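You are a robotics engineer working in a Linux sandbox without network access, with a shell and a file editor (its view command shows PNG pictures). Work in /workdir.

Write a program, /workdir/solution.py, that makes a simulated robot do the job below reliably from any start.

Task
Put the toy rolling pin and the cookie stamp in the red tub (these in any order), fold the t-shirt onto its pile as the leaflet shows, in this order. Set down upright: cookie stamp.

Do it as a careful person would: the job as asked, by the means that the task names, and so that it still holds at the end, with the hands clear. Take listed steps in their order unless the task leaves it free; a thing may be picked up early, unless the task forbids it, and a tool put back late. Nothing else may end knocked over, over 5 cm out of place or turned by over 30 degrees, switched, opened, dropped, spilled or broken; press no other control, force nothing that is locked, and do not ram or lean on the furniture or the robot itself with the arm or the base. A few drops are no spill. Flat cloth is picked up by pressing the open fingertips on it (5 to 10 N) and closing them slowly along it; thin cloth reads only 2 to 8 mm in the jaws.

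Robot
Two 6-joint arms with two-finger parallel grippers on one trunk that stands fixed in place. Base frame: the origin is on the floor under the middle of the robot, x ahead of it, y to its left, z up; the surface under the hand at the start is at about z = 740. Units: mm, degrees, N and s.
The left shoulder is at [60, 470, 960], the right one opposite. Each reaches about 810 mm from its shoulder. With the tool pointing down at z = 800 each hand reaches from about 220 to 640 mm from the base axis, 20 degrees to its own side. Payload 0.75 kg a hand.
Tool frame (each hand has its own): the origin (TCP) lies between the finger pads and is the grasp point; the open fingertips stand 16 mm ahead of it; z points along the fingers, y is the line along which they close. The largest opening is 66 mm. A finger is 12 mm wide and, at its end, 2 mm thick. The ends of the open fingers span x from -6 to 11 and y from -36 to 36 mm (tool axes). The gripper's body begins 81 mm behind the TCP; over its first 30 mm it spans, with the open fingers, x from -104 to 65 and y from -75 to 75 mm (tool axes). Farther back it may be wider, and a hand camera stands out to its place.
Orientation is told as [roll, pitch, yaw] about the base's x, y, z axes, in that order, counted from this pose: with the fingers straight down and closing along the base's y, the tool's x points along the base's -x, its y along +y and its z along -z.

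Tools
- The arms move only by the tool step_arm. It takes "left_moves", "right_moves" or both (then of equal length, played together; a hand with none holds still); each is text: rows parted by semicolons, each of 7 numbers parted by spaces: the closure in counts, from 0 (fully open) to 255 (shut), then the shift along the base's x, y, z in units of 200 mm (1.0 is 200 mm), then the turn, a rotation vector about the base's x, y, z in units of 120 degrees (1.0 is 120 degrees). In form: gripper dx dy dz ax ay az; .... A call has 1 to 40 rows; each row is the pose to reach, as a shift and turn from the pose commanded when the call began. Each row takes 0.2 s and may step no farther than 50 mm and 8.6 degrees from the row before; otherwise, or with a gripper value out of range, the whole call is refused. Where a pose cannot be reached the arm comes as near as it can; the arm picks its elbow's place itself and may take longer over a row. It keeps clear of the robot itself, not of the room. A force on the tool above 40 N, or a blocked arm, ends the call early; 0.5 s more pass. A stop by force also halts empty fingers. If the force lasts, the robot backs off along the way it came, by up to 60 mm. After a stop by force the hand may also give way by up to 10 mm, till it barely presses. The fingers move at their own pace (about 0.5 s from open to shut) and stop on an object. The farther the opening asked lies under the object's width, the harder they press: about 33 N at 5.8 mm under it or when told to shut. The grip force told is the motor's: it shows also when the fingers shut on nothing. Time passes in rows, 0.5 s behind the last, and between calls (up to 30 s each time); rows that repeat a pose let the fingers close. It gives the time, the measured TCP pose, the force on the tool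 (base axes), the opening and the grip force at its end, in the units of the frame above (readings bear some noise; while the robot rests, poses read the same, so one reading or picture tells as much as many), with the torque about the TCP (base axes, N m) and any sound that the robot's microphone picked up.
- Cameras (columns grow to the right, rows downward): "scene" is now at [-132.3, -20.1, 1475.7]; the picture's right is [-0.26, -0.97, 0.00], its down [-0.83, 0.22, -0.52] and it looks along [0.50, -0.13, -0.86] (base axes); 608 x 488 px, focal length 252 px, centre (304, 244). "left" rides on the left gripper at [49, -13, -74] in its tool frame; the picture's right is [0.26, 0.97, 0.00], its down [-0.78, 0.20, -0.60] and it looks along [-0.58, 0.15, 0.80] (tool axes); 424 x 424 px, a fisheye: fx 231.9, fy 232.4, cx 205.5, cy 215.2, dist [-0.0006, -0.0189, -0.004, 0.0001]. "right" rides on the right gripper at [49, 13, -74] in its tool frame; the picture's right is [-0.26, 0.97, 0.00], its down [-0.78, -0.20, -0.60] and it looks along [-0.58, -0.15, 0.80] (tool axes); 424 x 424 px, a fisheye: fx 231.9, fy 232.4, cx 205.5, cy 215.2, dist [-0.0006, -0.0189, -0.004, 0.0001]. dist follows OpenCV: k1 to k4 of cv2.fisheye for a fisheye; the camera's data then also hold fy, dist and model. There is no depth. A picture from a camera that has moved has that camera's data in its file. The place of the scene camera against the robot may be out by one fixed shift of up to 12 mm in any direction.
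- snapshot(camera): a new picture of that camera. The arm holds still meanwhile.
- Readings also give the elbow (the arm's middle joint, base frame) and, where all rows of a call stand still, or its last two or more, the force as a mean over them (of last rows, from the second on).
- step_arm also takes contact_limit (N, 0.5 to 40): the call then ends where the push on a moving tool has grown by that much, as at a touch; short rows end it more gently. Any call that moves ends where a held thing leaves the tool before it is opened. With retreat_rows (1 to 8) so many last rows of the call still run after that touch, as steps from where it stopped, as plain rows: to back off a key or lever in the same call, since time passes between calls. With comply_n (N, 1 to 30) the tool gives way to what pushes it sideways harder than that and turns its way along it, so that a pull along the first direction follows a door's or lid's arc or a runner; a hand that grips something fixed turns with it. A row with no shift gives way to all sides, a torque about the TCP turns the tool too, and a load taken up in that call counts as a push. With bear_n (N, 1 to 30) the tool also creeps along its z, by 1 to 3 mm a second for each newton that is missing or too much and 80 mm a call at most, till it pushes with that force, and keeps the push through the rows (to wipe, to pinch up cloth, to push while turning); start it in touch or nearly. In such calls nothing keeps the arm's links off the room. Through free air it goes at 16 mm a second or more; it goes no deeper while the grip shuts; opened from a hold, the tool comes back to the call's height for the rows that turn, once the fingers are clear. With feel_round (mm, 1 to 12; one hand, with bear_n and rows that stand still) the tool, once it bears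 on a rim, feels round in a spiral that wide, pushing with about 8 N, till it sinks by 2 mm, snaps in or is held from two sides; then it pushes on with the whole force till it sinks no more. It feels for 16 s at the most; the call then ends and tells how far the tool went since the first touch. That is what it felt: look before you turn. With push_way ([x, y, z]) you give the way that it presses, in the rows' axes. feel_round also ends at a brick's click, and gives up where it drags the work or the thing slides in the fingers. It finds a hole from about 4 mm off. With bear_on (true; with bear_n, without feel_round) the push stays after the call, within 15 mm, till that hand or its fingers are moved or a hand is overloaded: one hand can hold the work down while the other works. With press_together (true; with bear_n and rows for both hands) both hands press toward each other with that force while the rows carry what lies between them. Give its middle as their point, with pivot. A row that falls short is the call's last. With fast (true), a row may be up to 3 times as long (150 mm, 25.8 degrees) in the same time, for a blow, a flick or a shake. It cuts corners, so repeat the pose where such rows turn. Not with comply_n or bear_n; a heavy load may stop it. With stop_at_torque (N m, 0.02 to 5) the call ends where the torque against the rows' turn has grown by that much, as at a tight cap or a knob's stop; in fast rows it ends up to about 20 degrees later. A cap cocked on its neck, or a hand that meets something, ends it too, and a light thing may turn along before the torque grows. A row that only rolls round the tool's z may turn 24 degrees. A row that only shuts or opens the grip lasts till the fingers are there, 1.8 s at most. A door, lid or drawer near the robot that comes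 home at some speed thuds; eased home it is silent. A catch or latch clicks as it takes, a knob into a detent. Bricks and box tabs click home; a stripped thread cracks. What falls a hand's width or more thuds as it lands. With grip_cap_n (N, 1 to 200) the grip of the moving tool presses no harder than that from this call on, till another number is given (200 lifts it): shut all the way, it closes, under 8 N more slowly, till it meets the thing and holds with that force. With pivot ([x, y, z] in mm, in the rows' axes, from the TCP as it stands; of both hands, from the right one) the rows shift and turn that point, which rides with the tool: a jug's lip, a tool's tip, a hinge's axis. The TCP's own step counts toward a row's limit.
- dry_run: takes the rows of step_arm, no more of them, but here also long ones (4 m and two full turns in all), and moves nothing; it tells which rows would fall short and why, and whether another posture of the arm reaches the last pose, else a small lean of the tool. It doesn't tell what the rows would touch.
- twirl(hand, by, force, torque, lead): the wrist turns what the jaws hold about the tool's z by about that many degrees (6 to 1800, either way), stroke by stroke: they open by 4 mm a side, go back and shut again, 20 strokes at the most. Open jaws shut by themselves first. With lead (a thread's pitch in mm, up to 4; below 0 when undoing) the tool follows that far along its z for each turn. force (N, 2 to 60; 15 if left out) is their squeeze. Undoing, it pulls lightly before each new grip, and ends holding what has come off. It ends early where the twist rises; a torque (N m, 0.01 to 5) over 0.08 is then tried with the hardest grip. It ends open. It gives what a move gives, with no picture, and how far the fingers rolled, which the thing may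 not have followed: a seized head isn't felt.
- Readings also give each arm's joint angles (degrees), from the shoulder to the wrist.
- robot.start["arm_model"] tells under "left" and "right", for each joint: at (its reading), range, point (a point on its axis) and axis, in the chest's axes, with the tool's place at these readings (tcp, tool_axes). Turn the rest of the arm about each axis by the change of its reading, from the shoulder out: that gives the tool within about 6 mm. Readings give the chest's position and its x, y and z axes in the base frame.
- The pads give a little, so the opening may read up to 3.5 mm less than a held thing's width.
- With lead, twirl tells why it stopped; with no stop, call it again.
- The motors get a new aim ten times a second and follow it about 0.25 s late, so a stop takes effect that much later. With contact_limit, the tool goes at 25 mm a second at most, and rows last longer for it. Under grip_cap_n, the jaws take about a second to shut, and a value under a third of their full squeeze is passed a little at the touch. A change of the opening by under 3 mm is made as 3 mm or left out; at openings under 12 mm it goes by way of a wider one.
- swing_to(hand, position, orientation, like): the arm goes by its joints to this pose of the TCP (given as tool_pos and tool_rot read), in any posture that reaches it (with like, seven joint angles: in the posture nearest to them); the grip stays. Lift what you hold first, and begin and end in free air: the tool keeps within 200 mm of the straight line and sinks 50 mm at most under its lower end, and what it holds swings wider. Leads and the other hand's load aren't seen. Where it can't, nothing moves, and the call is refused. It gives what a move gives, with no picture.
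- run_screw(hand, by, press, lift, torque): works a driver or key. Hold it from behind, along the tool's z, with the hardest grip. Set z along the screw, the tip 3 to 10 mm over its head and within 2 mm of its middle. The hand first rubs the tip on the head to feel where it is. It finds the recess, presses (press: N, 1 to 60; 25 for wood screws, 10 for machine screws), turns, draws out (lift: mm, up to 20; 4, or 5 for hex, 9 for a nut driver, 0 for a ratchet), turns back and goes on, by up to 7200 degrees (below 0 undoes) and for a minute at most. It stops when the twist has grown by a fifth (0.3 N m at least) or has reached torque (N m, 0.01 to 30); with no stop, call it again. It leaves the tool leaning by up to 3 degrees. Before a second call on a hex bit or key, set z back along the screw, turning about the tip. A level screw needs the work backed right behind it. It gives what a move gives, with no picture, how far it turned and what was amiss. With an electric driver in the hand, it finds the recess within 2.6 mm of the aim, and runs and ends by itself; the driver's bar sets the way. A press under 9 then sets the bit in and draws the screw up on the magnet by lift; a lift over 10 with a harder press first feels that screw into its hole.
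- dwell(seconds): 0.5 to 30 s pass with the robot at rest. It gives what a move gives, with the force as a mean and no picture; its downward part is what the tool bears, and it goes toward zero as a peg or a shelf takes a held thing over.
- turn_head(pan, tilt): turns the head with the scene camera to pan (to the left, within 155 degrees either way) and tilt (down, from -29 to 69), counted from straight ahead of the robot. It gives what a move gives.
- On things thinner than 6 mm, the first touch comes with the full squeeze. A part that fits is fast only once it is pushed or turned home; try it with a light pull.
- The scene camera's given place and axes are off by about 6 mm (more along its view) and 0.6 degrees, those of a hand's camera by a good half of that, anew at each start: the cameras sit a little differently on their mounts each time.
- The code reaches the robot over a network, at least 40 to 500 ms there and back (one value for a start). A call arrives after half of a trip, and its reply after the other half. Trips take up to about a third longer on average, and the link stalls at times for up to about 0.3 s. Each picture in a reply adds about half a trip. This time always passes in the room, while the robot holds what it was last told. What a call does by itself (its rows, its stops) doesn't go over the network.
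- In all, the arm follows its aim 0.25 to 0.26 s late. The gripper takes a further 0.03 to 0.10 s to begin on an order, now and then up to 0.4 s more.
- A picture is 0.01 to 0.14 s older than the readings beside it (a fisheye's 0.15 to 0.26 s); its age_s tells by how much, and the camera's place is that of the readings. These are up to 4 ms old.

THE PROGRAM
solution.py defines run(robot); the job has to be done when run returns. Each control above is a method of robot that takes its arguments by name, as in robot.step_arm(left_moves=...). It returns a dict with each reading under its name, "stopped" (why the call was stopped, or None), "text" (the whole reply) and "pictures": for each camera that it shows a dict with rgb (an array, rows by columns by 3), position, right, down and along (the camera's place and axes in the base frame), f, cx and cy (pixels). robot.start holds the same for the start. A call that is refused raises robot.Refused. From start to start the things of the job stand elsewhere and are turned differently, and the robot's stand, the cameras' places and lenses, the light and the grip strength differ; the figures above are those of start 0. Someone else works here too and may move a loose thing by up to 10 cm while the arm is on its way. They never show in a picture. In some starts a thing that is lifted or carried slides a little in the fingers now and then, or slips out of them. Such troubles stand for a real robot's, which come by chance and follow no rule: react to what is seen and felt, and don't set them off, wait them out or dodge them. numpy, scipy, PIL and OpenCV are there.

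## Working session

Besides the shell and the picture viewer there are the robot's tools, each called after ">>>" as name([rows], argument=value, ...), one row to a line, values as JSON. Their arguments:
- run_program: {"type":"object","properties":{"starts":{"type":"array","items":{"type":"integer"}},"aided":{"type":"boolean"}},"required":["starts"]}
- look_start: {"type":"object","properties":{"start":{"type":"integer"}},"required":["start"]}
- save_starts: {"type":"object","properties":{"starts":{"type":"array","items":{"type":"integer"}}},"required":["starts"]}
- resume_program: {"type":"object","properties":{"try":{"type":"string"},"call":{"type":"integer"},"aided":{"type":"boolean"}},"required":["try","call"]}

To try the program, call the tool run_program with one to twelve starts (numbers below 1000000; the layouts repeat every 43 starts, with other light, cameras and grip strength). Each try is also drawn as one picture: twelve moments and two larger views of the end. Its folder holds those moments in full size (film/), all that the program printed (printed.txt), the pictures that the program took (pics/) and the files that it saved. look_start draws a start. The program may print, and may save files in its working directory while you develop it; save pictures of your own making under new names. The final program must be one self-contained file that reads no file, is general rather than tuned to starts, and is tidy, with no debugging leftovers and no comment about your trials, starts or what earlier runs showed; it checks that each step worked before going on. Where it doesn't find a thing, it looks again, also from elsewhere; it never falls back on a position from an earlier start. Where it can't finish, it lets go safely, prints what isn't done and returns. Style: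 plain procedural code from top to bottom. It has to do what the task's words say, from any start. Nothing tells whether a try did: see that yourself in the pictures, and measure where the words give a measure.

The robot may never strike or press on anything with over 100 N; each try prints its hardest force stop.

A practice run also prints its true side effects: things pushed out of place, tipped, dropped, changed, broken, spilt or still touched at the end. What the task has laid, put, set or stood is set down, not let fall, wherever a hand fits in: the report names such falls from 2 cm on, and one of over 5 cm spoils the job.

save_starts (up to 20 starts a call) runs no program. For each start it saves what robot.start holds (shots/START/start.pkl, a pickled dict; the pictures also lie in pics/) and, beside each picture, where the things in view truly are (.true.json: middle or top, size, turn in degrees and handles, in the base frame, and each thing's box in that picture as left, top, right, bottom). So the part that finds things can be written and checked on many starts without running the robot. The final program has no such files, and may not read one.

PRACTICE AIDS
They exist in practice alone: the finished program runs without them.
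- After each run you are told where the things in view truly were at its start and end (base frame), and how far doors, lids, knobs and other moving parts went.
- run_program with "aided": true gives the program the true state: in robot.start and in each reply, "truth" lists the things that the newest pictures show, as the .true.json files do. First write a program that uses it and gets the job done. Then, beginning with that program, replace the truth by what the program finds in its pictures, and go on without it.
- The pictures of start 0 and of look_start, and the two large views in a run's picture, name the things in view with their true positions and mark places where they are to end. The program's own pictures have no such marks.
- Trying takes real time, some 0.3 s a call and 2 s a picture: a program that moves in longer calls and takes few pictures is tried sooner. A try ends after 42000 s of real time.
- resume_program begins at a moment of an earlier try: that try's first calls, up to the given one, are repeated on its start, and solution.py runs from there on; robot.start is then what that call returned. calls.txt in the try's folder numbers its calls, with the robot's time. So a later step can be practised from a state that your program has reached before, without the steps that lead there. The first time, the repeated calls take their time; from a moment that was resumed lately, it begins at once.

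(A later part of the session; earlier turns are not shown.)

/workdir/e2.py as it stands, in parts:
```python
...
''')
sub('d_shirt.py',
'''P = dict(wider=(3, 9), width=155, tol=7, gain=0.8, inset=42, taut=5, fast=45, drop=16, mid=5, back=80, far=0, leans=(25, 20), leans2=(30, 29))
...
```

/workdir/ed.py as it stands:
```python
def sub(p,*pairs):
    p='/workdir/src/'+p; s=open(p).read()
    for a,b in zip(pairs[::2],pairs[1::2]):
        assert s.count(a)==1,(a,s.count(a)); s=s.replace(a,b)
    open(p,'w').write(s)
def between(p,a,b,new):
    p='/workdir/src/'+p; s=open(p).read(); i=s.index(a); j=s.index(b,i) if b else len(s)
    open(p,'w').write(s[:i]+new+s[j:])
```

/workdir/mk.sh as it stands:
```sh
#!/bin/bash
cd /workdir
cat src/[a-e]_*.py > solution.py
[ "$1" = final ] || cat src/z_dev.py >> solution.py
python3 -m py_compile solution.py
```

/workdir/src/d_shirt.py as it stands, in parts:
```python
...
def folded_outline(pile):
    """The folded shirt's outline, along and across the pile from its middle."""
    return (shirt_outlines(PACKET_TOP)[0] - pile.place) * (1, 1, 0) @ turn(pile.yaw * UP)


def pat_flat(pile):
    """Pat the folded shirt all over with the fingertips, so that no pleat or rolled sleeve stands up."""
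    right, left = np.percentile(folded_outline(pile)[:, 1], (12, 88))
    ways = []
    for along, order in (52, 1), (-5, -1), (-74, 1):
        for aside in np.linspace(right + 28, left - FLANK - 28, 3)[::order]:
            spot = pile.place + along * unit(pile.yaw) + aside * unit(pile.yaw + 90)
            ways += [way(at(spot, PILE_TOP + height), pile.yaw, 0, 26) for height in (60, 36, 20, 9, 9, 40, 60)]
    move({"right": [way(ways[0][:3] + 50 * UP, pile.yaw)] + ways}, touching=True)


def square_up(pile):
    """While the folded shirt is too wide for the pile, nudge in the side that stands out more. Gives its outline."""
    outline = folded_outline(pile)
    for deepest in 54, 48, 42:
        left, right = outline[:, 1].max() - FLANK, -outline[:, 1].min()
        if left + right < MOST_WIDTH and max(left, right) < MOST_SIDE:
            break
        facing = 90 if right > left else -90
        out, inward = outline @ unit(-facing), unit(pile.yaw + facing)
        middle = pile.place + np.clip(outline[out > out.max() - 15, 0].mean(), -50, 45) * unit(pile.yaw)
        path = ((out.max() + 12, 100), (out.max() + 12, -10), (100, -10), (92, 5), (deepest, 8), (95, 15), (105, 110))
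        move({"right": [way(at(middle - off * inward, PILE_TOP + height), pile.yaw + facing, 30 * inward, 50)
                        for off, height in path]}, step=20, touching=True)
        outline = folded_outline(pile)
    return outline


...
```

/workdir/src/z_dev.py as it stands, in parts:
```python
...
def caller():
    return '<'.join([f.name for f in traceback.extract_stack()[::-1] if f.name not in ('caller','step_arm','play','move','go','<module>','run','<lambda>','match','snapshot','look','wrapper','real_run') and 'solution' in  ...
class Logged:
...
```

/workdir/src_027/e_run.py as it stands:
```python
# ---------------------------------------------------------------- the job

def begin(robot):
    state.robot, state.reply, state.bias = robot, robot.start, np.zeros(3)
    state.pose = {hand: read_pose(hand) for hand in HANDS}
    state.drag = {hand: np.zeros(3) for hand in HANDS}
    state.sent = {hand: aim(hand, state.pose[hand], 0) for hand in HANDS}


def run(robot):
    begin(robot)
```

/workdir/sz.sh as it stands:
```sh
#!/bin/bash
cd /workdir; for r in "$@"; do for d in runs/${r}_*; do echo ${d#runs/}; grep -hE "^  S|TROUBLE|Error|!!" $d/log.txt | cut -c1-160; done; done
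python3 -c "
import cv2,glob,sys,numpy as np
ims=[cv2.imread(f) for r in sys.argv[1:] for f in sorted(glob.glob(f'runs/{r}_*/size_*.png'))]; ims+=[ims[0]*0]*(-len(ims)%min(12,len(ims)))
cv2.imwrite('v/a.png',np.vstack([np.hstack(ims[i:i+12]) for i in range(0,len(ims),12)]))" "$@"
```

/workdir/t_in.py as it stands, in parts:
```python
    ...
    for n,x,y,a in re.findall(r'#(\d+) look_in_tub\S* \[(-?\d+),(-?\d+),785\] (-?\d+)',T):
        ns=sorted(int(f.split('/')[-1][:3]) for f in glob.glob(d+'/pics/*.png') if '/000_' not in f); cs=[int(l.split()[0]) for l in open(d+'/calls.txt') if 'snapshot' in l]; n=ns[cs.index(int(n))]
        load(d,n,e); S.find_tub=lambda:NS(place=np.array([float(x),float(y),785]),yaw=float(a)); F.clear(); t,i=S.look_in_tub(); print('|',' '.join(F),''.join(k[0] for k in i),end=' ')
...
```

View /workdir/v/a.png

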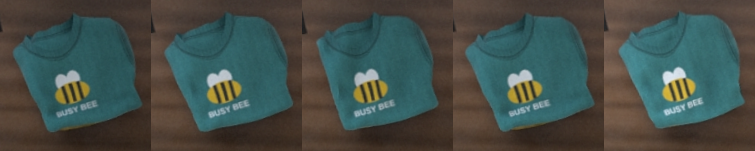

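```bash
cd /workdir && python3 - <<'E'
from ed import *
sub('d_shirt.py','''so that no pleat or rolled sleeve stands up."""''','''so that no pleat or rolled sleeve stands up. Gives its outline."""''',
'''pile.yaw)] + ways}, touching=True)
''','''pile.yaw)] + ways}, touching=True)
    return folded_outline(pile)
''',
'''    """While the folded shirt is too wide for the pile, nudge in the side that stands out more. Gives its outline."""
    outline = folded_outline(pile)
''','''    """Pat the folded shirt flat and, while it is too wide, nudge in the side that stands out more. Gives its outline."""
    outline = pat_flat(pile)
''','''        outline = folded_outline(pile)
    return outline''','''        outline = pat_flat(pile)
    return outline''')
sub('e_run.py','''        pat_flat(pile)
''','')
import glob
for d in sorted(glob.glob('runs/107_*')+glob.glob('runs/114_*'),key=lambda d:int(d.split('start')[-1])):
    c=[l.split() for l in open(d+'/calls.txt') if l[0].isdigit()]; t=[0]+[float(x[1]) for x in c]; k=''.join('p' if x[3]=='snapshot' else 'L' if t[i+1]-t[i]>3.9 else 's' for i,x in enumerate(c))
    print(d.split('start')[-1],k[k.index('LL')-3:k.index('LL')+18],end='; ')
E
./mk.sh; e=$(grep -h "^  E" runs/129*/log.txt | cut -c5-); echo "seterr($e); wake(); size('3'); after('pat_flat',lambda *a:size('4%d'%D.n)); square_up(PL())" > q/1
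```

```text
30 pssLLpLLpsLppLsssLspL; 31 pssLLpLLpssppssssLsps; 32 pssLLpLLpssppsssLspss; 33 pssLLpLLpssppssssLsps; 34 pssLLpssppsssLspssssL; 35 pssLLpLLpssppssssLspL; 36 pssLLpLLpssppsssssLsp; 37 pssLLpLLpsLppsssLspss; 38 pssLLpLLpLLpssppLssLs; 39 pssLLpLLpsLppLsssLspL; 258 pssLLpssppLssLspLsssL; 260 pssLLpLLpssppsssLspLs; 263 pssLLpsLppLsssLspLssL; 265 pssLLpssppsssLspsssLs; 268 pssLLpLLpssppsssLspLs; 271 pssLLpssppssssLspLsss; 274 pssLLpssppsssLspsssLs; 277 pssLLpLLpsLppLsssLspL; 280 pssLLpsLppsssLspssssL; 283 pssLLpLLpLLpssppsssLs; 285 pssLLpLLpLLpsLppLsssL; 287 pssLLpLLpLLpssppsssLs; 
```

>>> resume_program(try="114_start35", call=148, aided=true)

```text
start 35: the program ran to its end; ended at 352 s after 32 calls; force stops 0; side effects: kid pile was pushed out of place; picture: runs/132_start35/film.png
truly, at the start (base frame, mm): toy rolling pin middle [277.0, 52.0, 756.0], turned -84.0 degrees; kid tub top [455.0, 160.0, 744.0], turned -90.0 degrees; cookie stamp middle [387.0, 19.0, 771.0], turned -101.0 degrees; teal t-shirt middle [455.0, -189.0, 742.0], its own corners (two of the hem, then the upper outer ends) [[237.0, -57.0, 742.0], [264.0, -357.0, 743.0], [576.0, -410.0, 743.0], [535.0, 49.0, 743.0]], the middle of its top edge [634.0, -174.0, 742.0], 100% lying open; red tub middle [455.0, 160.0, 762.0], turned -90.0 degrees; folded yellow t-shirt middle [370.0, -506.0, 770.0], turned -83.0 degrees
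truly, at the end (base frame, mm): toy rolling pin middle [465.0, 145.0, 760.0], turned 4.0 degrees; kid tub top [465.0, 158.0, 744.0], turned -90.0 degrees; cookie stamp middle [396.0, 174.0, 775.0], turned -90.0 degrees; teal t-shirt middle [372.0, -259.0, 791.0], its own corners (two of the hem, then the upper outer ends) [[466.0, -220.0, 789.0], [460.0, -299.0, 787.0], [453.0, -301.0, 797.0], [433.0, -270.0, 798.0]], the middle of its top edge [457.0, -209.0, 795.0], 31% lying open; hexagon cake middle [295.0, 560.0, 758.0], turned -90.0 degrees; jam tart middle [315.0, -765.0, 750.0], turned -90.0 degrees; chocolate brownie middle [405.0, -765.0, 751.0], turned -95.0 degrees; birthday candle middle [424.0, 620.0, 775.0], turned -90.0 degrees; hexagon cake middle [295.0, 650.0, 758.0], turned -90.0 degrees; honey bun middle [315.0, -850.0, 752.0], turned -90.0 degrees; birthday candle middle [424.0, 670.0, 775.0], turned -90.0 degrees; low wooden block middle [400.0, 670.0, 753.0], turned -90.0 degrees; cake square middle [405.0, -850.0, 752.0], turned -86.0 degrees; t-shirt leaflet middle [650.0, -695.0, 873.0], turned -85.0 degrees; red tub middle [465.0, 158.0, 762.0], turned -90.0 degrees; white pastry box inner wall middle [390.0, -952.0, 741.0], turned to 0.0 degrees (shut 90.0, open 0.0)
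truly, parts that move: white pastry box inner wall turns from 90 (shut) to 0 (open) degrees: 0 at the start, 0 to 0 on the way, 0 at the end; white pastry box wall top turns from 90 (shut) to 0 (open) degrees: -0 at the start, -0 to -0 on the way, -0 at the end
```

```bash
cd /workdir && ./sz.sh 132
```

```text
132_start35
  S 3 3 rect 202 203 9 u [-98,104] v [-100,110] top 814 neck [94,30] cor [[-85,72],[-80,-95],[78,-93],[76,108]]
  S 412 13 rect 205 203 8 u [-103,103] v [-102,109] top 808 neck [95,27] cor [[-86,79],[-85,-95],[74,-95],[73,109]]
  S 425 26 rect 205 199 2 u [-105,100] v [-105,97] top 815 neck [95,19] cor [[-83,79],[-87,-96],[69,-99],[104,70]]
```

```bash
cd /workdir && cat default_job.txt; ls q; echo "ALL()" > default_job.txt; awk 'length>128' src/[a-e]*.py
```

```text
ALL()
```

>>> run_program(starts=[302,304,305,307,309,313,316,319,322,331,336,340], aided=true)

```text
start 302: the program ran to its end; ended at 282 s after 146 calls; force stops 0; side effects: none; picture: runs/133_start302/film.png
truly, at the start (base frame, mm): toy rolling pin middle [272.0, 189.0, 756.0], turned -98.0 degrees; kid tub top [455.0, 260.0, 744.0], turned -90.0 degrees; cookie stamp middle [387.0, 145.0, 771.0], turned -105.0 degrees; teal t-shirt middle [455.0, -89.0, 742.0], its own corners (two of the hem, then the upper outer ends) [[237.0, 43.0, 742.0], [264.0, -257.0, 743.0], [576.0, -310.0, 743.0], [535.0, 149.0, 743.0]], the middle of its top edge [634.0, -74.0, 742.0], 100% lying open; red tub middle [455.0, 260.0, 762.0], turned -90.0 degrees; folded yellow t-shirt middle [384.0, -456.0, 770.0], turned -81.0 degrees; folded pink t-shirt middle [388.0, -447.0, 750.0], turned -83.0 degrees
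truly, at the end (base frame, mm): toy rolling pin middle [464.0, 236.0, 760.0], turned 2.0 degrees; kid tub top [455.0, 259.0, 744.0], turned -90.0 degrees; cookie stamp middle [386.0, 282.0, 775.0], turned -90.0 degrees; teal t-shirt middle [383.0, -451.0, 792.0], its own corners (two of the hem, then the upper outer ends) [[478.0, -401.0, 785.0], [478.0, -489.0, 789.0], [420.0, -415.0, 790.0], [431.0, -501.0, 796.0]], the middle of its top edge [474.0, -427.0, 792.0], 27% lying open; jam tart middle [315.0, -665.0, 750.0], turned -90.0 degrees; chocolate brownie middle [405.0, -665.0, 751.0], turned -95.0 degrees; honey bun middle [315.0, -750.0, 752.0], turned -90.0 degrees; cake square middle [405.0, -750.0, 752.0], turned -86.0 degrees; folded yellow t-shirt middle [393.0, -441.0, 770.0], turned -81.0 degrees; folded pink t-shirt middle [398.0, -442.0, 750.0], turned -82.0 degrees; hexagon cake middle [295.0, 660.0, 758.0], turned -90.0 degrees; red tub middle [455.0, 259.0, 762.0], turned -90.0 degrees; white pastry box inner wall middle [390.0, -852.0, 741.0], turned to 0.0 degrees (shut 90.0, open 0.0); white pastry box wall top middle [390.0, -879.0, 741.0], turned to -0.0 degrees (shut 90.0, open 0.0); white pastry box right front ear middle [284.0, -906.0, 741.0], turned to -0.0 degrees (shut 90.0, open 0.0); t-shirt leaflet middle [648.0, -561.0, 873.0], turned -91.0 degrees
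truly, parts that move: white pastry box inner wall turns from 90 (shut) to 0 (open) degrees: 0 at the start, 0 to 0 on the way, 0 at the end; white pastry box wall top turns from 90 (shut) to 0 (open) degrees: -0 at the start, -0 to -0 on the way, -0 at the end; white pastry box right front ear turns from 90 (shut) to 0 (open) degrees: -0 at the start, -0 to -0 on the way, -0 at the end; white pastry box front wall turns from 90 (shut) to 0 (open) degrees: -0 at the start, -0 to -0 on the way, -0 at the end; white pastry box left front ear turns from 90 (shut) to 0 (open) degrees: -0 at the start, -0 to -0 on the way, -0 at the end

start 304: the program ran to its end; ended at 363 s after 185 calls; force stops 0; side effects: none; picture: runs/133_start304/film.png
truly, at the start (base frame, mm): toy rolling pin middle [371.0, 156.0, 756.0], turned 79.0 degrees; kid tub top [555.0, 160.0, 744.0], turned -90.0 degrees; cookie stamp middle [440.0, -7.0, 771.0], turned -114.0 degrees; teal t-shirt middle [555.0, -189.0, 742.0], its own corners (two of the hem, then the upper outer ends) [[337.0, -57.0, 742.0], [364.0, -357.0, 743.0], [676.0, -410.0, 743.0], [635.0, 49.0, 743.0]], the middle of its top edge [734.0, -174.0, 742.0], 100% lying open; red tub middle [555.0, 160.0, 762.0], turned -90.0 degrees; folded yellow t-shirt middle [469.0, -518.0, 770.0], turned -108.0 degrees; folded pink t-shirt middle [472.0, -515.0, 750.0], turned -111.0 degrees
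truly, at the end (base frame, mm): toy rolling pin middle [559.0, 143.0, 760.0], turned -176.0 degrees; kid tub top [556.0, 154.0, 744.0], turned -89.0 degrees; cookie stamp middle [484.0, 168.0, 775.0], turned -96.0 degrees; teal t-shirt middle [459.0, -516.0, 793.0], its own corners (two of the hem, then the upper outer ends) [[572.0, -484.0, 787.0], [528.0, -560.0, 787.0], [511.0, -509.0, 794.0], [494.0, -567.0, 802.0]], the middle of its top edge [550.0, -529.0, 784.0], 27% lying open; hexagon cake middle [395.0, 560.0, 758.0], turned -90.0 degrees; jam tart middle [415.0, -765.0, 750.0], turned -90.0 degrees; folded yellow t-shirt middle [473.0, -517.0, 770.0], turned -99.0 degrees; folded pink t-shirt middle [477.0, -522.0, 750.0], turned -99.0 degrees; hexagon cake middle [395.0, 650.0, 758.0], turned -90.0 degrees; chocolate brownie middle [505.0, -765.0, 751.0], turned -95.0 degrees; honey bun middle [415.0, -850.0, 752.0], turned -90.0 degrees; low wooden block middle [500.0, 670.0, 753.0], turned -90.0 degrees; cake square middle [505.0, -850.0, 752.0], turned -86.0 degrees
truly, parts that move: white pastry box inner wall turns from 90 (shut) to 0 (open) degrees: 0 at the start, 0 to 0 on the way, 0 at the end; white pastry box wall top turns from 90 (shut) to 0 (open) degrees: -0 at the start, -0 to -0 on the way, -0 at the end

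start 305: the program ran to its end; ended at 375 s after 167 calls; force stops 0; side effects: none; picture: runs/133_start305/film.png
truly, at the start (base frame, mm): toy rolling pin middle [311.0, 80.0, 756.0], turned -94.0 degrees; kid tub top [505.0, 110.0, 744.0], turned -90.0 degrees; cookie stamp middle [308.0, -57.0, 771.0], turned -105.0 degrees; teal t-shirt middle [505.0, -240.0, 742.0], its own corners (two of the hem, then the upper outer ends) [[287.0, -107.0, 742.0], [314.0, -407.0, 743.0], [626.0, -460.0, 743.0], [586.0, -1.0, 743.0]], the middle of its top edge [684.0, -224.0, 742.0], 100% lying open; red tub middle [505.0, 110.0, 762.0], turned -90.0 degrees; folded yellow t-shirt middle [398.0, -610.0, 770.0], turned -95.0 degrees; folded pink t-shirt middle [403.0, -606.0, 750.0], turned -98.0 degrees
truly, at the end (base frame, mm): toy rolling pin middle [509.0, 97.0, 760.0], turned 5.0 degrees; kid tub top [506.0, 109.0, 744.0], turned -90.0 degrees; cookie stamp middle [440.0, 130.0, 775.0], turned -82.0 degrees; teal t-shirt middle [401.0, -605.0, 792.0], its own corners (two of the hem, then the upper outer ends) [[492.0, -608.0, 785.0], [472.0, -659.0, 789.0], [427.0, -619.0, 785.0], [445.0, -658.0, 795.0]], the middle of its top edge [500.0, -612.0, 783.0], 29% lying open; folded yellow t-shirt middle [407.0, -606.0, 770.0], turned -96.0 degrees; folded pink t-shirt middle [411.0, -612.0, 750.0], turned -96.0 degrees; hexagon cake middle [345.0, 510.0, 758.0], turned -90.0 degrees; hexagon cake middle [345.0, 600.0, 758.0], turned -90.0 degrees; jam tart middle [365.0, -815.0, 750.0], turned -90.0 degrees; chocolate brownie middle [455.0, -815.0, 751.0], turned -95.0 degrees; low wooden block middle [450.0, 620.0, 753.0], turned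 -90.0 degrees; honey bun middle [365.0, -900.0, 752.0], turned -90.0 degrees; t-shirt leaflet middle [649.0, -698.0, 873.0], turned -91.0 degrees; cake square middle [455.0, -900.0, 752.0], turned -86.0 degrees
truly, parts that move: white pastry box inner wall turns from 90 (shut) to 0 (open) degrees: 0 at the start, 0 to 0 on the way, 0 at the end; white pastry box wall top turns from 90 (shut) to 0 (open) degrees: -0 at the start, -0 to -0 on the way, -0 at the end; white pastry box front wall turns from 90 (shut) to 0 (open) degrees: -0 at the start, -0 to -0 on the way, -0 at the end

start 307: the program ran to its end; ended at 322 s after 150 calls; force stops 0; side effects: none; picture: runs/133_start307/film.png
truly, at the start (base frame, mm): toy rolling pin middle [342.0, 103.0, 756.0], turned -90.0 degrees; kid tub top [505.0, 210.0, 744.0], turned -90.0 degrees; cookie stamp middle [452.0, 52.0, 771.0], turned -78.0 degrees; teal t-shirt middle [505.0, -140.0, 742.0], its own corners (two of the hem, then the upper outer ends) [[287.0, -7.0, 742.0], [314.0, -307.0, 743.0], [626.0, -360.0, 743.0], [586.0, 99.0, 743.0]], the middle of its top edge [684.0, -124.0, 742.0], 100% lying open; red tub middle [505.0, 210.0, 762.0], turned -90.0 degrees
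truly, at the end (base frame, mm): toy rolling pin middle [509.0, 194.0, 760.0], turned 4.0 degrees; kid tub top [506.0, 208.0, 744.0], turned -90.0 degrees; cookie stamp middle [439.0, 223.0, 775.0], turned -64.0 degrees; teal t-shirt middle [417.0, -448.0, 793.0], its own corners (two of the hem, then the upper outer ends) [[483.0, -437.0, 786.0], [494.0, -484.0, 788.0], [467.0, -446.0, 786.0], [458.0, -512.0, 800.0]], the middle of its top edge [518.0, -457.0, 782.0], 28% lying open; jam tart middle [365.0, -715.0, 750.0], turned -90.0 degrees; chocolate brownie middle [455.0, -715.0, 751.0], turned -95.0 degrees; hexagon cake middle [345.0, 610.0, 758.0], turned -90.0 degrees; folded yellow t-shirt middle [426.0, -450.0, 770.0], turned -100.0 degrees; honey bun middle [365.0, -800.0, 752.0], turned -90.0 degrees; folded pink t-shirt middle [428.0, -455.0, 750.0], turned -100.0 degrees; cake square middle [455.0, -800.0, 752.0], turned -86.0 degrees; hexagon cake middle [345.0, 700.0, 758.0], turned -90.0 degrees; red tub middle [506.0, 208.0, 762.0], turned -90.0 degrees; white pastry box inner wall middle [440.0, -902.0, 741.0], turned to 0.0 degrees (shut 90.0, open 0.0); low wooden block middle [450.0, 720.0, 753.0], turned -90.0 degrees; white pastry box right front ear middle [334.0, -956.0, 741.0], turned to -0.0 degrees (shut 90.0, open 0.0)
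truly, parts that move: white pastry box inner wall turns from 90 (shut) to 0 (open) degrees: 0 at the start, 0 to 0 on the way, 0 at the end; white pastry box right front ear turns from 90 (shut) to 0 (open) degrees: -0 at the start, -0 to -0 on the way, -0 at the end; white pastry box wall top turns from 90 (shut) to 0 (open) degrees: -0 at the start, -0 to -0 on the way, -0 at the end; white pastry box front wall turns from 90 (shut) to 0 (open) degrees: -0 at the start, -0 to -0 on the way, -0 at the end

start 309: the program ran to its end; ended at 389 s after 168 calls; force stops 0; side effects: none; picture: runs/133_start309/film.png
truly, at the start (base frame, mm): toy rolling pin middle [320.0, 84.0, 756.0], turned -79.0 degrees; kid tub top [505.0, 210.0, 744.0], turned -90.0 degrees; cookie stamp middle [463.0, 95.0, 771.0], turned -94.0 degrees; teal t-shirt middle [505.0, -139.0, 742.0], its own corners (two of the hem, then the upper outer ends) [[287.0, -7.0, 742.0], [314.0, -307.0, 743.0], [626.0, -360.0, 743.0], [585.0, 99.0, 743.0]], the middle of its top edge [684.0, -124.0, 742.0], 100% lying open; red tub middle [505.0, 210.0, 762.0], turned -90.0 degrees
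truly, at the end (base frame, mm): toy rolling pin middle [499.0, 192.0, 760.0], turned 2.0 degrees; kid tub top [505.0, 206.0, 744.0], turned -90.0 degrees; cookie stamp middle [436.0, 224.0, 775.0], turned -82.0 degrees; teal t-shirt middle [444.0, -536.0, 794.0], its own corners (two of the hem, then the upper outer ends) [[533.0, -519.0, 786.0], [525.0, -572.0, 788.0], [473.0, -560.0, 789.0], [485.0, -583.0, 801.0]], the middle of its top edge [536.0, -525.0, 786.0], 26% lying open; jam tart middle [365.0, -715.0, 750.0], turned -90.0 degrees; folded yellow t-shirt middle [456.0, -540.0, 770.0], turned -88.0 degrees; folded pink t-shirt middle [461.0, -544.0, 750.0], turned -89.0 degrees; chocolate brownie middle [455.0, -715.0, 751.0], turned -95.0 degrees; hexagon cake middle [345.0, 610.0, 758.0], turned -90.0 degrees; honey bun middle [365.0, -800.0, 752.0], turned -90.0 degrees; cake square middle [455.0, -800.0, 752.0], turned -86.0 degrees; hexagon cake middle [345.0, 700.0, 758.0], turned -90.0 degrees; birthday candle middle [474.0, 670.0, 775.0], turned -90.0 degrees; red tub middle [505.0, 206.0, 762.0], turned -90.0 degrees; white pastry box inner wall middle [440.0, -901.0, 741.0], turned to 0.0 degrees (shut 90.0, open 0.0); birthday candle middle [474.0, 720.0, 775.0], turned -90.0 degrees
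truly, parts that move: white pastry box inner wall turns from 90 (shut) to 0 (open) degrees: 0 at the start, 0 to 0 on the way, 0 at the end; white pastry box right front ear turns from 90 (shut) to 0 (open) degrees: -0 at the start, -0 to -0 on the way, -0 at the end; white pastry box wall top turns from 90 (shut) to 0 (open) degrees: -0 at the start, -0 to -0 on the way, -0 at the end; white pastry box front wall turns from 90 (shut) to 0 (open) degrees: -0 at the start, -0 to -0 on the way, -0 at the end

start 313: the program ran to its end; ended at 358 s after 168 calls; force stops 0; side effects: none; picture: runs/133_start313/film.png
truly, at the start (base frame, mm): toy rolling pin middle [366.0, 127.0, 756.0], turned -103.0 degrees; kid tub top [555.0, 160.0, 744.0], turned -90.0 degrees; cookie stamp middle [504.0, -1.0, 771.0], turned -79.0 degrees; teal t-shirt middle [555.0, -190.0, 742.0], its own corners (two of the hem, then the upper outer ends) [[337.0, -57.0, 742.0], [364.0, -357.0, 743.0], [676.0, -410.0, 743.0], [636.0, 49.0, 743.0]], the middle of its top edge [734.0, -174.0, 742.0], 100% lying open; red tub middle [555.0, 160.0, 762.0], turned -90.0 degrees
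truly, at the end (base frame, mm): toy rolling pin middle [555.0, 149.0, 760.0], turned 2.0 degrees; kid tub top [555.0, 154.0, 744.0], turned -90.0 degrees; cookie stamp middle [484.0, 179.0, 775.0], turned -67.0 degrees; teal t-shirt middle [445.0, -577.0, 792.0], its own corners (two of the hem, then the upper outer ends) [[526.0, -556.0, 785.0], [494.0, -590.0, 788.0], [482.0, -586.0, 789.0], [496.0, -619.0, 801.0]], the middle of its top edge [545.0, -552.0, 782.0], 29% lying open; folded yellow t-shirt middle [451.0, -576.0, 770.0], turned -84.0 degrees; folded pink t-shirt middle [456.0, -577.0, 750.0], turned -83.0 degrees; hexagon cake middle [395.0, 560.0, 758.0], turned -90.0 degrees; jam tart middle [415.0, -765.0, 750.0], turned -90.0 degrees; hexagon cake middle [395.0, 650.0, 758.0], turned -90.0 degrees; chocolate brownie middle [505.0, -765.0, 751.0], turned -95.0 degrees; honey bun middle [415.0, -850.0, 752.0], turned -90.0 degrees; cake square middle [505.0, -850.0, 752.0], turned -86.0 degrees; low wooden block middle [500.0, 670.0, 753.0], turned -90.0 degrees; white pastry box inner wall middle [490.0, -952.0, 741.0], turned to 0.0 degrees (shut 90.0, open 0.0)
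truly, parts that move: white pastry box inner wall turns from 90 (shut) to 0 (open) degrees: 0 at the start, 0 to 0 on the way, 0 at the end; white pastry box wall top turns from 90 (shut) to 0 (open) degrees: -0 at the start, -0 to -0 on the way, -0 at the end; white pastry box front wall turns from 90 (shut) to 0 (open) degrees: -0 at the start, -0 to -0 on the way, -0 at the end; white pastry box right front ear turns from 90 (shut) to 0 (open) degrees: -0 at the start, -0 to -0 on the way, -0 at the end

start 316: the program ran to its end; ended at 307 s after 152 calls; force stops 0; side effects: none; picture: runs/133_start316/film.png
truly, at the start (base frame, mm): toy rolling pin middle [323.0, 146.0, 756.0], turned -106.0 degrees; kid tub top [505.0, 210.0, 744.0], turned -90.0 degrees; cookie stamp middle [461.0, 61.0, 771.0], turned -70.0 degrees; teal t-shirt middle [505.0, -140.0, 742.0], its own corners (two of the hem, then the upper outer ends) [[287.0, -7.0, 742.0], [314.0, -307.0, 743.0], [626.0, -360.0, 743.0], [586.0, 99.0, 743.0]], the middle of its top edge [684.0, -124.0, 742.0], 100% lying open; red tub middle [505.0, 210.0, 762.0], turned -90.0 degrees; folded yellow t-shirt middle [399.0, -442.0, 770.0], turned -89.0 degrees; folded pink t-shirt middle [405.0, -437.0, 750.0], turned -91.0 degrees
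truly, at the end (base frame, mm): toy rolling pin middle [499.0, 192.0, 760.0], turned 9.0 degrees; kid tub top [505.0, 204.0, 744.0], turned -89.0 degrees; cookie stamp middle [441.0, 221.0, 775.0], turned -58.0 degrees; teal t-shirt middle [379.0, -444.0, 793.0], its own corners (two of the hem, then the upper outer ends) [[462.0, -440.0, 782.0], [450.0, -482.0, 786.0], [398.0, -385.0, 794.0], [410.0, -505.0, 796.0]], the middle of its top edge [482.0, -466.0, 797.0], 25% lying open; jam tart middle [365.0, -715.0, 750.0], turned -90.0 degrees; hexagon cake middle [345.0, 610.0, 758.0], turned -90.0 degrees; folded yellow t-shirt middle [402.0, -441.0, 770.0], turned -90.0 degrees; chocolate brownie middle [455.0, -715.0, 751.0], turned -95.0 degrees; honey bun middle [365.0, -800.0, 752.0], turned -90.0 degrees; folded pink t-shirt middle [408.0, -446.0, 750.0], turned -90.0 degrees; cake square middle [455.0, -800.0, 752.0], turned -86.0 degrees; hexagon cake middle [345.0, 700.0, 758.0], turned -90.0 degrees; red tub middle [505.0, 204.0, 762.0], turned -89.0 degrees; low wooden block middle [450.0, 720.0, 753.0], turned -90.0 degrees; white pastry box inner wall middle [440.0, -902.0, 741.0], turned to 0.0 degrees (shut 90.0, open 0.0); t-shirt leaflet middle [682.0, -642.0, 873.0], turned -98.0 degrees
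truly, parts that move: white pastry box inner wall turns from 90 (shut) to 0 (open) degrees: 0 at the start, 0 to 0 on the way, 0 at the end; white pastry box right front ear turns from 90 (shut) to 0 (open) degrees: -0 at the start, -0 to -0 on the way, -0 at the end; white pastry box wall top turns from 90 (shut) to 0 (open) degrees: -0 at the start, -0 to -0 on the way, -0 at the end; white pastry box front wall turns from 90 (shut) to 0 (open) degrees: -0 at the start, -0 to -0 on the way, -0 at the end

start 319: the program ran to its end; ended at 355 s after 168 calls; force stops 0; side effects: none; picture: runs/133_start319/film.png
truly, at the start (base frame, mm): toy rolling pin middle [367.0, 173.0, 756.0], turned -107.0 degrees; kid tub top [555.0, 160.0, 744.0], turned -90.0 degrees; cookie stamp middle [426.0, -8.0, 771.0], turned -118.0 degrees; teal t-shirt middle [555.0, -190.0, 742.0], its own corners (two of the hem, then the upper outer ends) [[337.0, -57.0, 742.0], [364.0, -357.0, 743.0], [676.0, -410.0, 743.0], [636.0, 49.0, 743.0]], the middle of its top edge [734.0, -174.0, 742.0], 100% lying open; red tub middle [555.0, 160.0, 762.0], turned -90.0 degrees
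truly, at the end (base frame, mm): toy rolling pin middle [562.0, 143.0, 760.0], turned 4.0 degrees; kid tub top [555.0, 158.0, 744.0], turned -90.0 degrees; cookie stamp middle [489.0, 171.0, 775.0], turned -98.0 degrees; teal t-shirt middle [424.0, -540.0, 794.0], its own corners (two of the hem, then the upper outer ends) [[499.0, -533.0, 784.0], [501.0, -554.0, 788.0], [460.0, -532.0, 793.0], [468.0, -590.0, 803.0]], the middle of its top edge [520.0, -546.0, 782.0], 26% lying open; folded yellow t-shirt middle [435.0, -542.0, 770.0], turned -89.0 degrees; folded pink t-shirt middle [440.0, -546.0, 750.0], turned -90.0 degrees; hexagon cake middle [395.0, 560.0, 758.0], turned -90.0 degrees; jam tart middle [415.0, -765.0, 750.0], turned -90.0 degrees; hexagon cake middle [395.0, 650.0, 758.0], turned -90.0 degrees; chocolate brownie middle [505.0, -765.0, 751.0], turned -95.0 degrees; honey bun middle [415.0, -850.0, 752.0], turned -90.0 degrees; birthday candle middle [524.0, 620.0, 775.0], turned -90.0 degrees; cake square middle [505.0, -850.0, 752.0], turned -86.0 degrees; low wooden block middle [500.0, 670.0, 753.0], turned -90.0 degrees; t-shirt leaflet middle [719.0, -663.0, 873.0], turned -97.0 degrees
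truly, parts that move: white pastry box inner wall turns from 90 (shut) to 0 (open) degrees: 0 at the start, 0 to 0 on the way, 0 at the end; white pastry box front wall turns from 90 (shut) to 0 (open) degrees: -0 at the start, -0 to -0 on the way, -0 at the end; white pastry box right front ear turns from 90 (shut) to 0 (open) degrees: -0 at the start, -0 to -0 on the way, -0 at the end

start 322: the program ran to its end; ended at 374 s after 171 calls; force stops 0; side effects: none; picture: runs/133_start322/film.png
truly, at the start (base frame, mm): toy rolling pin middle [382.0, 135.0, 756.0], turned -76.0 degrees; kid tub top [555.0, 110.0, 744.0], turned -90.0 degrees; cookie stamp middle [438.0, 3.0, 771.0], turned -82.0 degrees; teal t-shirt middle [555.0, -240.0, 742.0], its own corners (two of the hem, then the upper outer ends) [[337.0, -107.0, 742.0], [364.0, -407.0, 743.0], [676.0, -460.0, 743.0], [636.0, -1.0, 743.0]], the middle of its top edge [734.0, -224.0, 742.0], 100% lying open; red tub middle [555.0, 110.0, 762.0], turned -90.0 degrees; folded yellow t-shirt middle [495.0, -591.0, 770.0], turned -112.0 degrees
truly, at the end (base frame, mm): toy rolling pin middle [565.0, 98.0, 760.0], turned 3.0 degrees; kid tub top [557.0, 103.0, 744.0], turned -90.0 degrees; cookie stamp middle [492.0, 126.0, 775.0], turned -68.0 degrees; teal t-shirt middle [489.0, -586.0, 793.0], its own corners (two of the hem, then the upper outer ends) [[560.0, -578.0, 782.0], [573.0, -635.0, 785.0], [509.0, -532.0, 792.0], [520.0, -644.0, 800.0]], the middle of its top edge [576.0, -632.0, 788.0], 27% lying open; hexagon cake middle [395.0, 510.0, 758.0], turned -90.0 degrees; folded yellow t-shirt middle [504.0, -591.0, 770.0], turned -104.0 degrees; hexagon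 cake middle [395.0, 600.0, 758.0], turned -90.0 degrees; folded pink t-shirt middle [506.0, -596.0, 750.0], turned -104.0 degrees; jam tart middle [415.0, -815.0, 750.0], turned -90.0 degrees; low wooden block middle [500.0, 620.0, 753.0], turned -90.0 degrees; chocolate brownie middle [505.0, -815.0, 751.0], turned -95.0 degrees; honey bun middle [415.0, -900.0, 752.0], turned -90.0 degrees; cake square middle [505.0, -900.0, 752.0], turned -86.0 degrees
truly, parts that move: white pastry box inner wall turns from 90 (shut) to 0 (open) degrees: 0 at the start, 0 to 0 on the way, 0 at the end; white pastry box wall top turns from 90 (shut) to 0 (open) degrees: -0 at the start, -0 to -0 on the way, -0 at the end; white pastry box front wall turns from 90 (shut) to 0 (open) degrees: -0 at the start, -0 to -0 on the way, -0 at the end

start 331: the program ran to its end; ended at 414 s after 185 calls; force stops 1, the hardest at 50 N; side effects: none; picture: runs/133_start331/film.png
truly, at the start (base frame, mm): toy rolling pin middle [324.0, 22.0, 756.0], turned -90.0 degrees; kid tub top [505.0, 110.0, 744.0], turned -90.0 degrees; cookie stamp middle [452.0, -21.0, 771.0], turned -122.0 degrees; teal t-shirt middle [505.0, -240.0, 742.0], its own corners (two of the hem, then the upper outer ends) [[287.0, -107.0, 742.0], [314.0, -407.0, 743.0], [626.0, -460.0, 743.0], [586.0, -1.0, 743.0]], the middle of its top edge [684.0, -224.0, 742.0], 100% lying open; red tub middle [505.0, 110.0, 762.0], turned -90.0 degrees
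truly, at the end (base frame, mm): toy rolling pin middle [511.0, 94.0, 760.0], turned 5.0 degrees; kid tub top [507.0, 103.0, 744.0], turned -90.0 degrees; cookie stamp middle [441.0, 118.0, 775.0], turned -113.0 degrees; teal t-shirt middle [425.0, -648.0, 792.0], its own corners (two of the hem, then the upper outer ends) [[510.0, -601.0, 791.0], [507.0, -643.0, 787.0], [454.0, -626.0, 786.0], [477.0, -686.0, 801.0]], the middle of its top edge [515.0, -623.0, 787.0], 28% lying open; hexagon cake middle [345.0, 510.0, 758.0], turned -90.0 degrees; folded yellow t-shirt middle [425.0, -644.0, 770.0], turned -74.0 degrees; folded pink t-shirt middle [429.0, -644.0, 750.0], turned -75.0 degrees; hexagon cake middle [345.0, 600.0, 758.0], turned -90.0 degrees; jam tart middle [365.0, -815.0, 750.0], turned -90.0 degrees; birthday candle middle [474.0, 620.0, 775.0], turned -90.0 degrees; low wooden block middle [450.0, 620.0, 753.0], turned -90.0 degrees; chocolate brownie middle [455.0, -815.0, 751.0], turned -95.0 degrees; honey bun middle [365.0, -900.0, 752.0], turned -90.0 degrees; cake square middle [455.0, -900.0, 752.0], turned -86.0 degrees; t-shirt leaflet middle [681.0, -720.0, 873.0], turned -89.0 degrees
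truly, parts that move: white pastry box inner wall turns from 90 (shut) to 0 (open) degrees: 0 at the start, 0 to 0 on the way, 0 at the end; white pastry box wall top turns from 90 (shut) to 0 (open) degrees: -0 at the start, -0 to -0 on the way, -0 at the end; white pastry box front wall turns from 90 (shut) to 0 (open) degrees: -0 at the start, -0 to -0 on the way, -0 at the end

start 336: the program ran to its end; ended at 362 s after 164 calls; force stops 0; side effects: none; picture: runs/133_start336/film.png
truly, at the start (base frame, mm): toy rolling pin middle [277.0, 52.0, 756.0], turned -84.0 degrees; kid tub top [455.0, 160.0, 744.0], turned -90.0 degrees; cookie stamp middle [387.0, 19.0, 771.0], turned -101.0 degrees; teal t-shirt middle [455.0, -190.0, 742.0], its own corners (two of the hem, then the upper outer ends) [[237.0, -57.0, 742.0], [264.0, -357.0, 743.0], [576.0, -410.0, 743.0], [536.0, 49.0, 743.0]], the middle of its top edge [634.0, -174.0, 742.0], 100% lying open; red tub middle [455.0, 160.0, 762.0], turned -90.0 degrees
truly, at the end (base frame, mm): toy rolling pin middle [457.0, 145.0, 760.0], turned 4.0 degrees; kid tub top [455.0, 157.0, 744.0], turned -90.0 degrees; cookie stamp middle [387.0, 172.0, 775.0], turned -88.0 degrees; teal t-shirt middle [375.0, -503.0, 791.0], its own corners (two of the hem, then the upper outer ends) [[460.0, -488.0, 783.0], [449.0, -555.0, 793.0], [435.0, -555.0, 798.0], [416.0, -549.0, 800.0]], the middle of its top edge [471.0, -468.0, 791.0], 30% lying open; folded yellow t-shirt middle [378.0, -497.0, 770.0], turned -90.0 degrees; hexagon cake middle [295.0, 560.0, 758.0], turned -90.0 degrees; jam tart middle [315.0, -765.0, 750.0], turned -90.0 degrees; folded pink t-shirt middle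 [382.0, -501.0, 750.0], turned -90.0 degrees; chocolate brownie middle [405.0, -765.0, 751.0], turned -95.0 degrees; honey bun middle [315.0, -850.0, 752.0], turned -90.0 degrees; cake square middle [405.0, -850.0, 752.0], turned -86.0 degrees; t-shirt leaflet middle [649.0, -695.0, 873.0], turned -85.0 degrees; red tub middle [455.0, 157.0, 762.0], turned -90.0 degrees; white pastry box inner wall middle [390.0, -952.0, 741.0], turned to 0.0 degrees (shut 90.0, open 0.0); white pastry box wall top middle [390.0, -979.0, 741.0], turned to -0.0 degrees (shut 90.0, open 0.0)
truly, parts that move: white pastry box inner wall turns from 90 (shut) to 0 (open) degrees: 0 at the start, 0 to 0 on the way, 0 at the end; white pastry box wall top turns from 90 (shut) to 0 (open) degrees: -0 at the start, -0 to -0 on the way, -0 at the end; white pastry box front wall turns from 90 (shut) to 0 (open) degrees: -0 at the start, -0 to -0 on the way, -0 at the end

start 340: the program ran to its end; ended at 339 s after 164 calls; force stops 0; side effects: none; picture: runs/133_start340/film.png
truly, at the start (base frame, mm): toy rolling pin middle [277.0, 60.0, 756.0], turned -106.0 degrees; kid tub top [455.0, 160.0, 744.0], turned -90.0 degrees; cookie stamp middle [389.0, 29.0, 771.0], turned -90.0 degrees; teal t-shirt middle [455.0, -189.0, 742.0], its own corners (two of the hem, then the upper outer ends) [[237.0, -57.0, 742.0], [264.0, -357.0, 743.0], [576.0, -410.0, 743.0], [535.0, 49.0, 743.0]], the middle of its top edge [634.0, -174.0, 742.0], 100% lying open; red tub middle [455.0, 160.0, 762.0], turned -90.0 degrees; folded yellow t-shirt middle [366.0, -531.0, 770.0], turned -79.0 degrees; folded pink t-shirt middle [371.0, -521.0, 750.0], turned -81.0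 degrees
truly, at the end (base frame, mm): toy rolling pin middle [457.0, 145.0, 760.0], turned 4.0 degrees; kid tub top [457.0, 153.0, 744.0], turned -90.0 degrees; cookie stamp middle [390.0, 170.0, 775.0], turned -79.0 degrees; teal t-shirt middle [372.0, -519.0, 794.0], its own corners (two of the hem, then the upper outer ends) [[459.0, -483.0, 785.0], [448.0, -524.0, 789.0], [412.0, -496.0, 799.0], [429.0, -563.0, 805.0]], the middle of its top edge [467.0, -510.0, 782.0], 26% lying open; folded yellow t-shirt middle [373.0, -517.0, 770.0], turned -81.0 degrees; hexagon cake middle [295.0, 560.0, 758.0], turned -90.0 degrees; folded pink t-shirt middle [378.0, -517.0, 750.0], turned -82.0 degrees; jam tart middle [315.0, -765.0, 750.0], turned -90.0 degrees; chocolate brownie middle [405.0, -765.0, 751.0], turned -95.0 degrees; birthday candle middle [424.0, 620.0, 775.0], turned -90.0 degrees; hexagon cake middle [295.0, 650.0, 758.0], turned -90.0 degrees; honey bun middle [315.0, -850.0, 752.0], turned -90.0 degrees; birthday candle middle [424.0, 670.0, 775.0], turned -90.0 degrees; cake square middle [405.0, -850.0, 752.0], turned -86.0 degrees; low wooden block middle [400.0, 670.0, 753.0], turned -90.0 degrees; t-shirt leaflet middle [655.0, -658.0, 873.0], turned -81.0 degrees
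truly, parts that move: white pastry box inner wall turns from 90 (shut) to 0 (open) degrees: 0 at the start, 0 to 0 on the way, 0 at the end; white pastry box wall top turns from 90 (shut) to 0 (open) degrees: -0 at the start, -0 to -0 on the way, -0 at the end
```

```bash
cd /workdir && ./sz.sh 133; cat runs/133*/printed.txt; grep -c "level False" runs/133*/log.txt | grep -v ":0"
```

```text
133_start302
  S 3 104 rect 196 180 -1 u [-108,89] v [-94,86] top 821 neck [85,3] cor [[-76,71],[-96,-72],[72,-92],[89,73]]
  S 4 143 rect 199 179 -2 u [-115,87] v [-91,87] top 812 neck [82,1] cor [[-88,72],[-101,-78],[70,-94],[88,71]]
133_start304
  S 3 146 rect 194 183 -6 u [-107,100] v [-96,87] top 815 neck [78,3] cor [[-87,76],[-100,-70],[69,-90],[87,77]]
  S 4 182 rect 197 183 -6 u [-108,100] v [-92,91] top 812 neck [78,0] cor [[-108,-72],[68,-91],[92,67],[-92,78]]
133_start305
  S 3 130 rect 193 181 -2 u [-105,91] v [-92,90] top 819 neck [92,8] cor [[-77,89],[-90,-77],[76,-87],[89,91]]
  S 4 164 rect 200 180 -2 u [-110,94] v [-97,87] top 811 neck [93,4] cor [[-102,-78],[73,-91],[91,87],[-81,88]]
133_start307
  S 3 113 rect 195 167 7 u [-112,93] v [-82,93] top 822 neck [91,11] cor [[-99,66],[-81,-85],[95,-70],[80,84]]
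  S 4 147 rect 203 169 4 u [-113,95] v [-78,98] top 810 neck [92,9] cor [[-91,-79],[94,-75],[81,90],[-104,66]]
133_start309
  S 3 119 rect 195 169 0 u [-100,95] v [-72,97] top 822 neck [77,9] cor [[-95,78],[-86,-75],[85,-67],[75,87]]
  S 4 165 rect 199 172 0 u [-99,100] v [-73,99] top 814 neck [80,12] cor [[-90,85],[-98,-72],[84,-69],[74,90]]
133_start313
  S 3 129 rect 196 172 -1 u [-111,87] v [-90,81] top 817 neck [92,12] cor [[-80,83],[-96,-74],[80,-84],[87,90]]
  S 4 165 rect 205 175 0 u [-117,88] v [-87,89] top 811 neck [96,14] cor [[-85,81],[-96,-76],[78,-88],[87,93]]
133_start316
  S 3 119 rect 203 159 -11 u [-127,88] v [-89,86] top 823 neck [83,-23] cor [[-87,86],[-116,-61],[67,-86],[89,52]]
  S 4 149 rect 205 155 -10 u [-128,88] v [-87,82] top 815 neck [80,-25] cor [[-120,-62],[64,-86],[89,52],[-88,86]]
133_start319
  S 3 120 rect 207 165 1 u [-106,101] v [-70,95] top 825 neck [80,-10] cor [[-89,75],[-98,-71],[102,-49],[86,75]]
  S 4 165 rect 198 164 -1 u [-106,93] v [-72,91] top 816 neck [85,-5] cor [[-93,75],[-102,-72],[99,-53],[85,80]]
133_start322
  S 3 126 rect 196 165 -7 u [-110,84] v [-90,87] top 821 neck [79,-19] cor [[-80,84],[-101,-70],[78,-85],[82,69]]
  S 4 168 rect 197 164 -5 u [-117,86] v [-91,87] top 812 neck [80,-22] cor [[-109,-67],[74,-90],[84,69],[-85,84]]
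133_start331
  S 3 131 rect 198 176 0 u [-94,105] v [-82,94] top 813 neck [93,-4] cor [[-78,82],[-84,-81],[84,-85],[92,80]]
#179 405 [1277] push_pile<steer_pile r [362,-535,856,-70,10,-28] e [9,13,-111] F [-2,1,7] w 65.5 q [9,24,0,134,-57,36,143] !! stopped in row 4 (right hand): the
  S 4 182 rect 197 175 -1 u [-83,116] v [-74,100] top 808 neck [92,-5] cor [[-81,80],[-87,-82],[83,-87],[89,79]]
133_start336
  S 3 124 rect 197 198 1 u [-103,94] v [-104,94] top 816 neck [93,30] cor [[-80,74],[-87,-89],[62,-110],[87,95]]
  S 4 161 rect 202 196 1 u [-105,97] v [-104,93] top 812 neck [93,29] cor [[-85,78],[-91,-89],[65,-102],[87,94]]
133_start340
  S 3 123 rect 199 160 3 u [-97,101] v [-77,87] top 825 neck [85,-7] cor [[-82,74],[-89,-73],[92,-69],[91,77]]
  S 4 161 rect 204 160 2 u [-95,106] v [-72,91] top 817 neck [94,-8] cor [[-79,76],[-91,-73],[98,-67],[94,76]]
```

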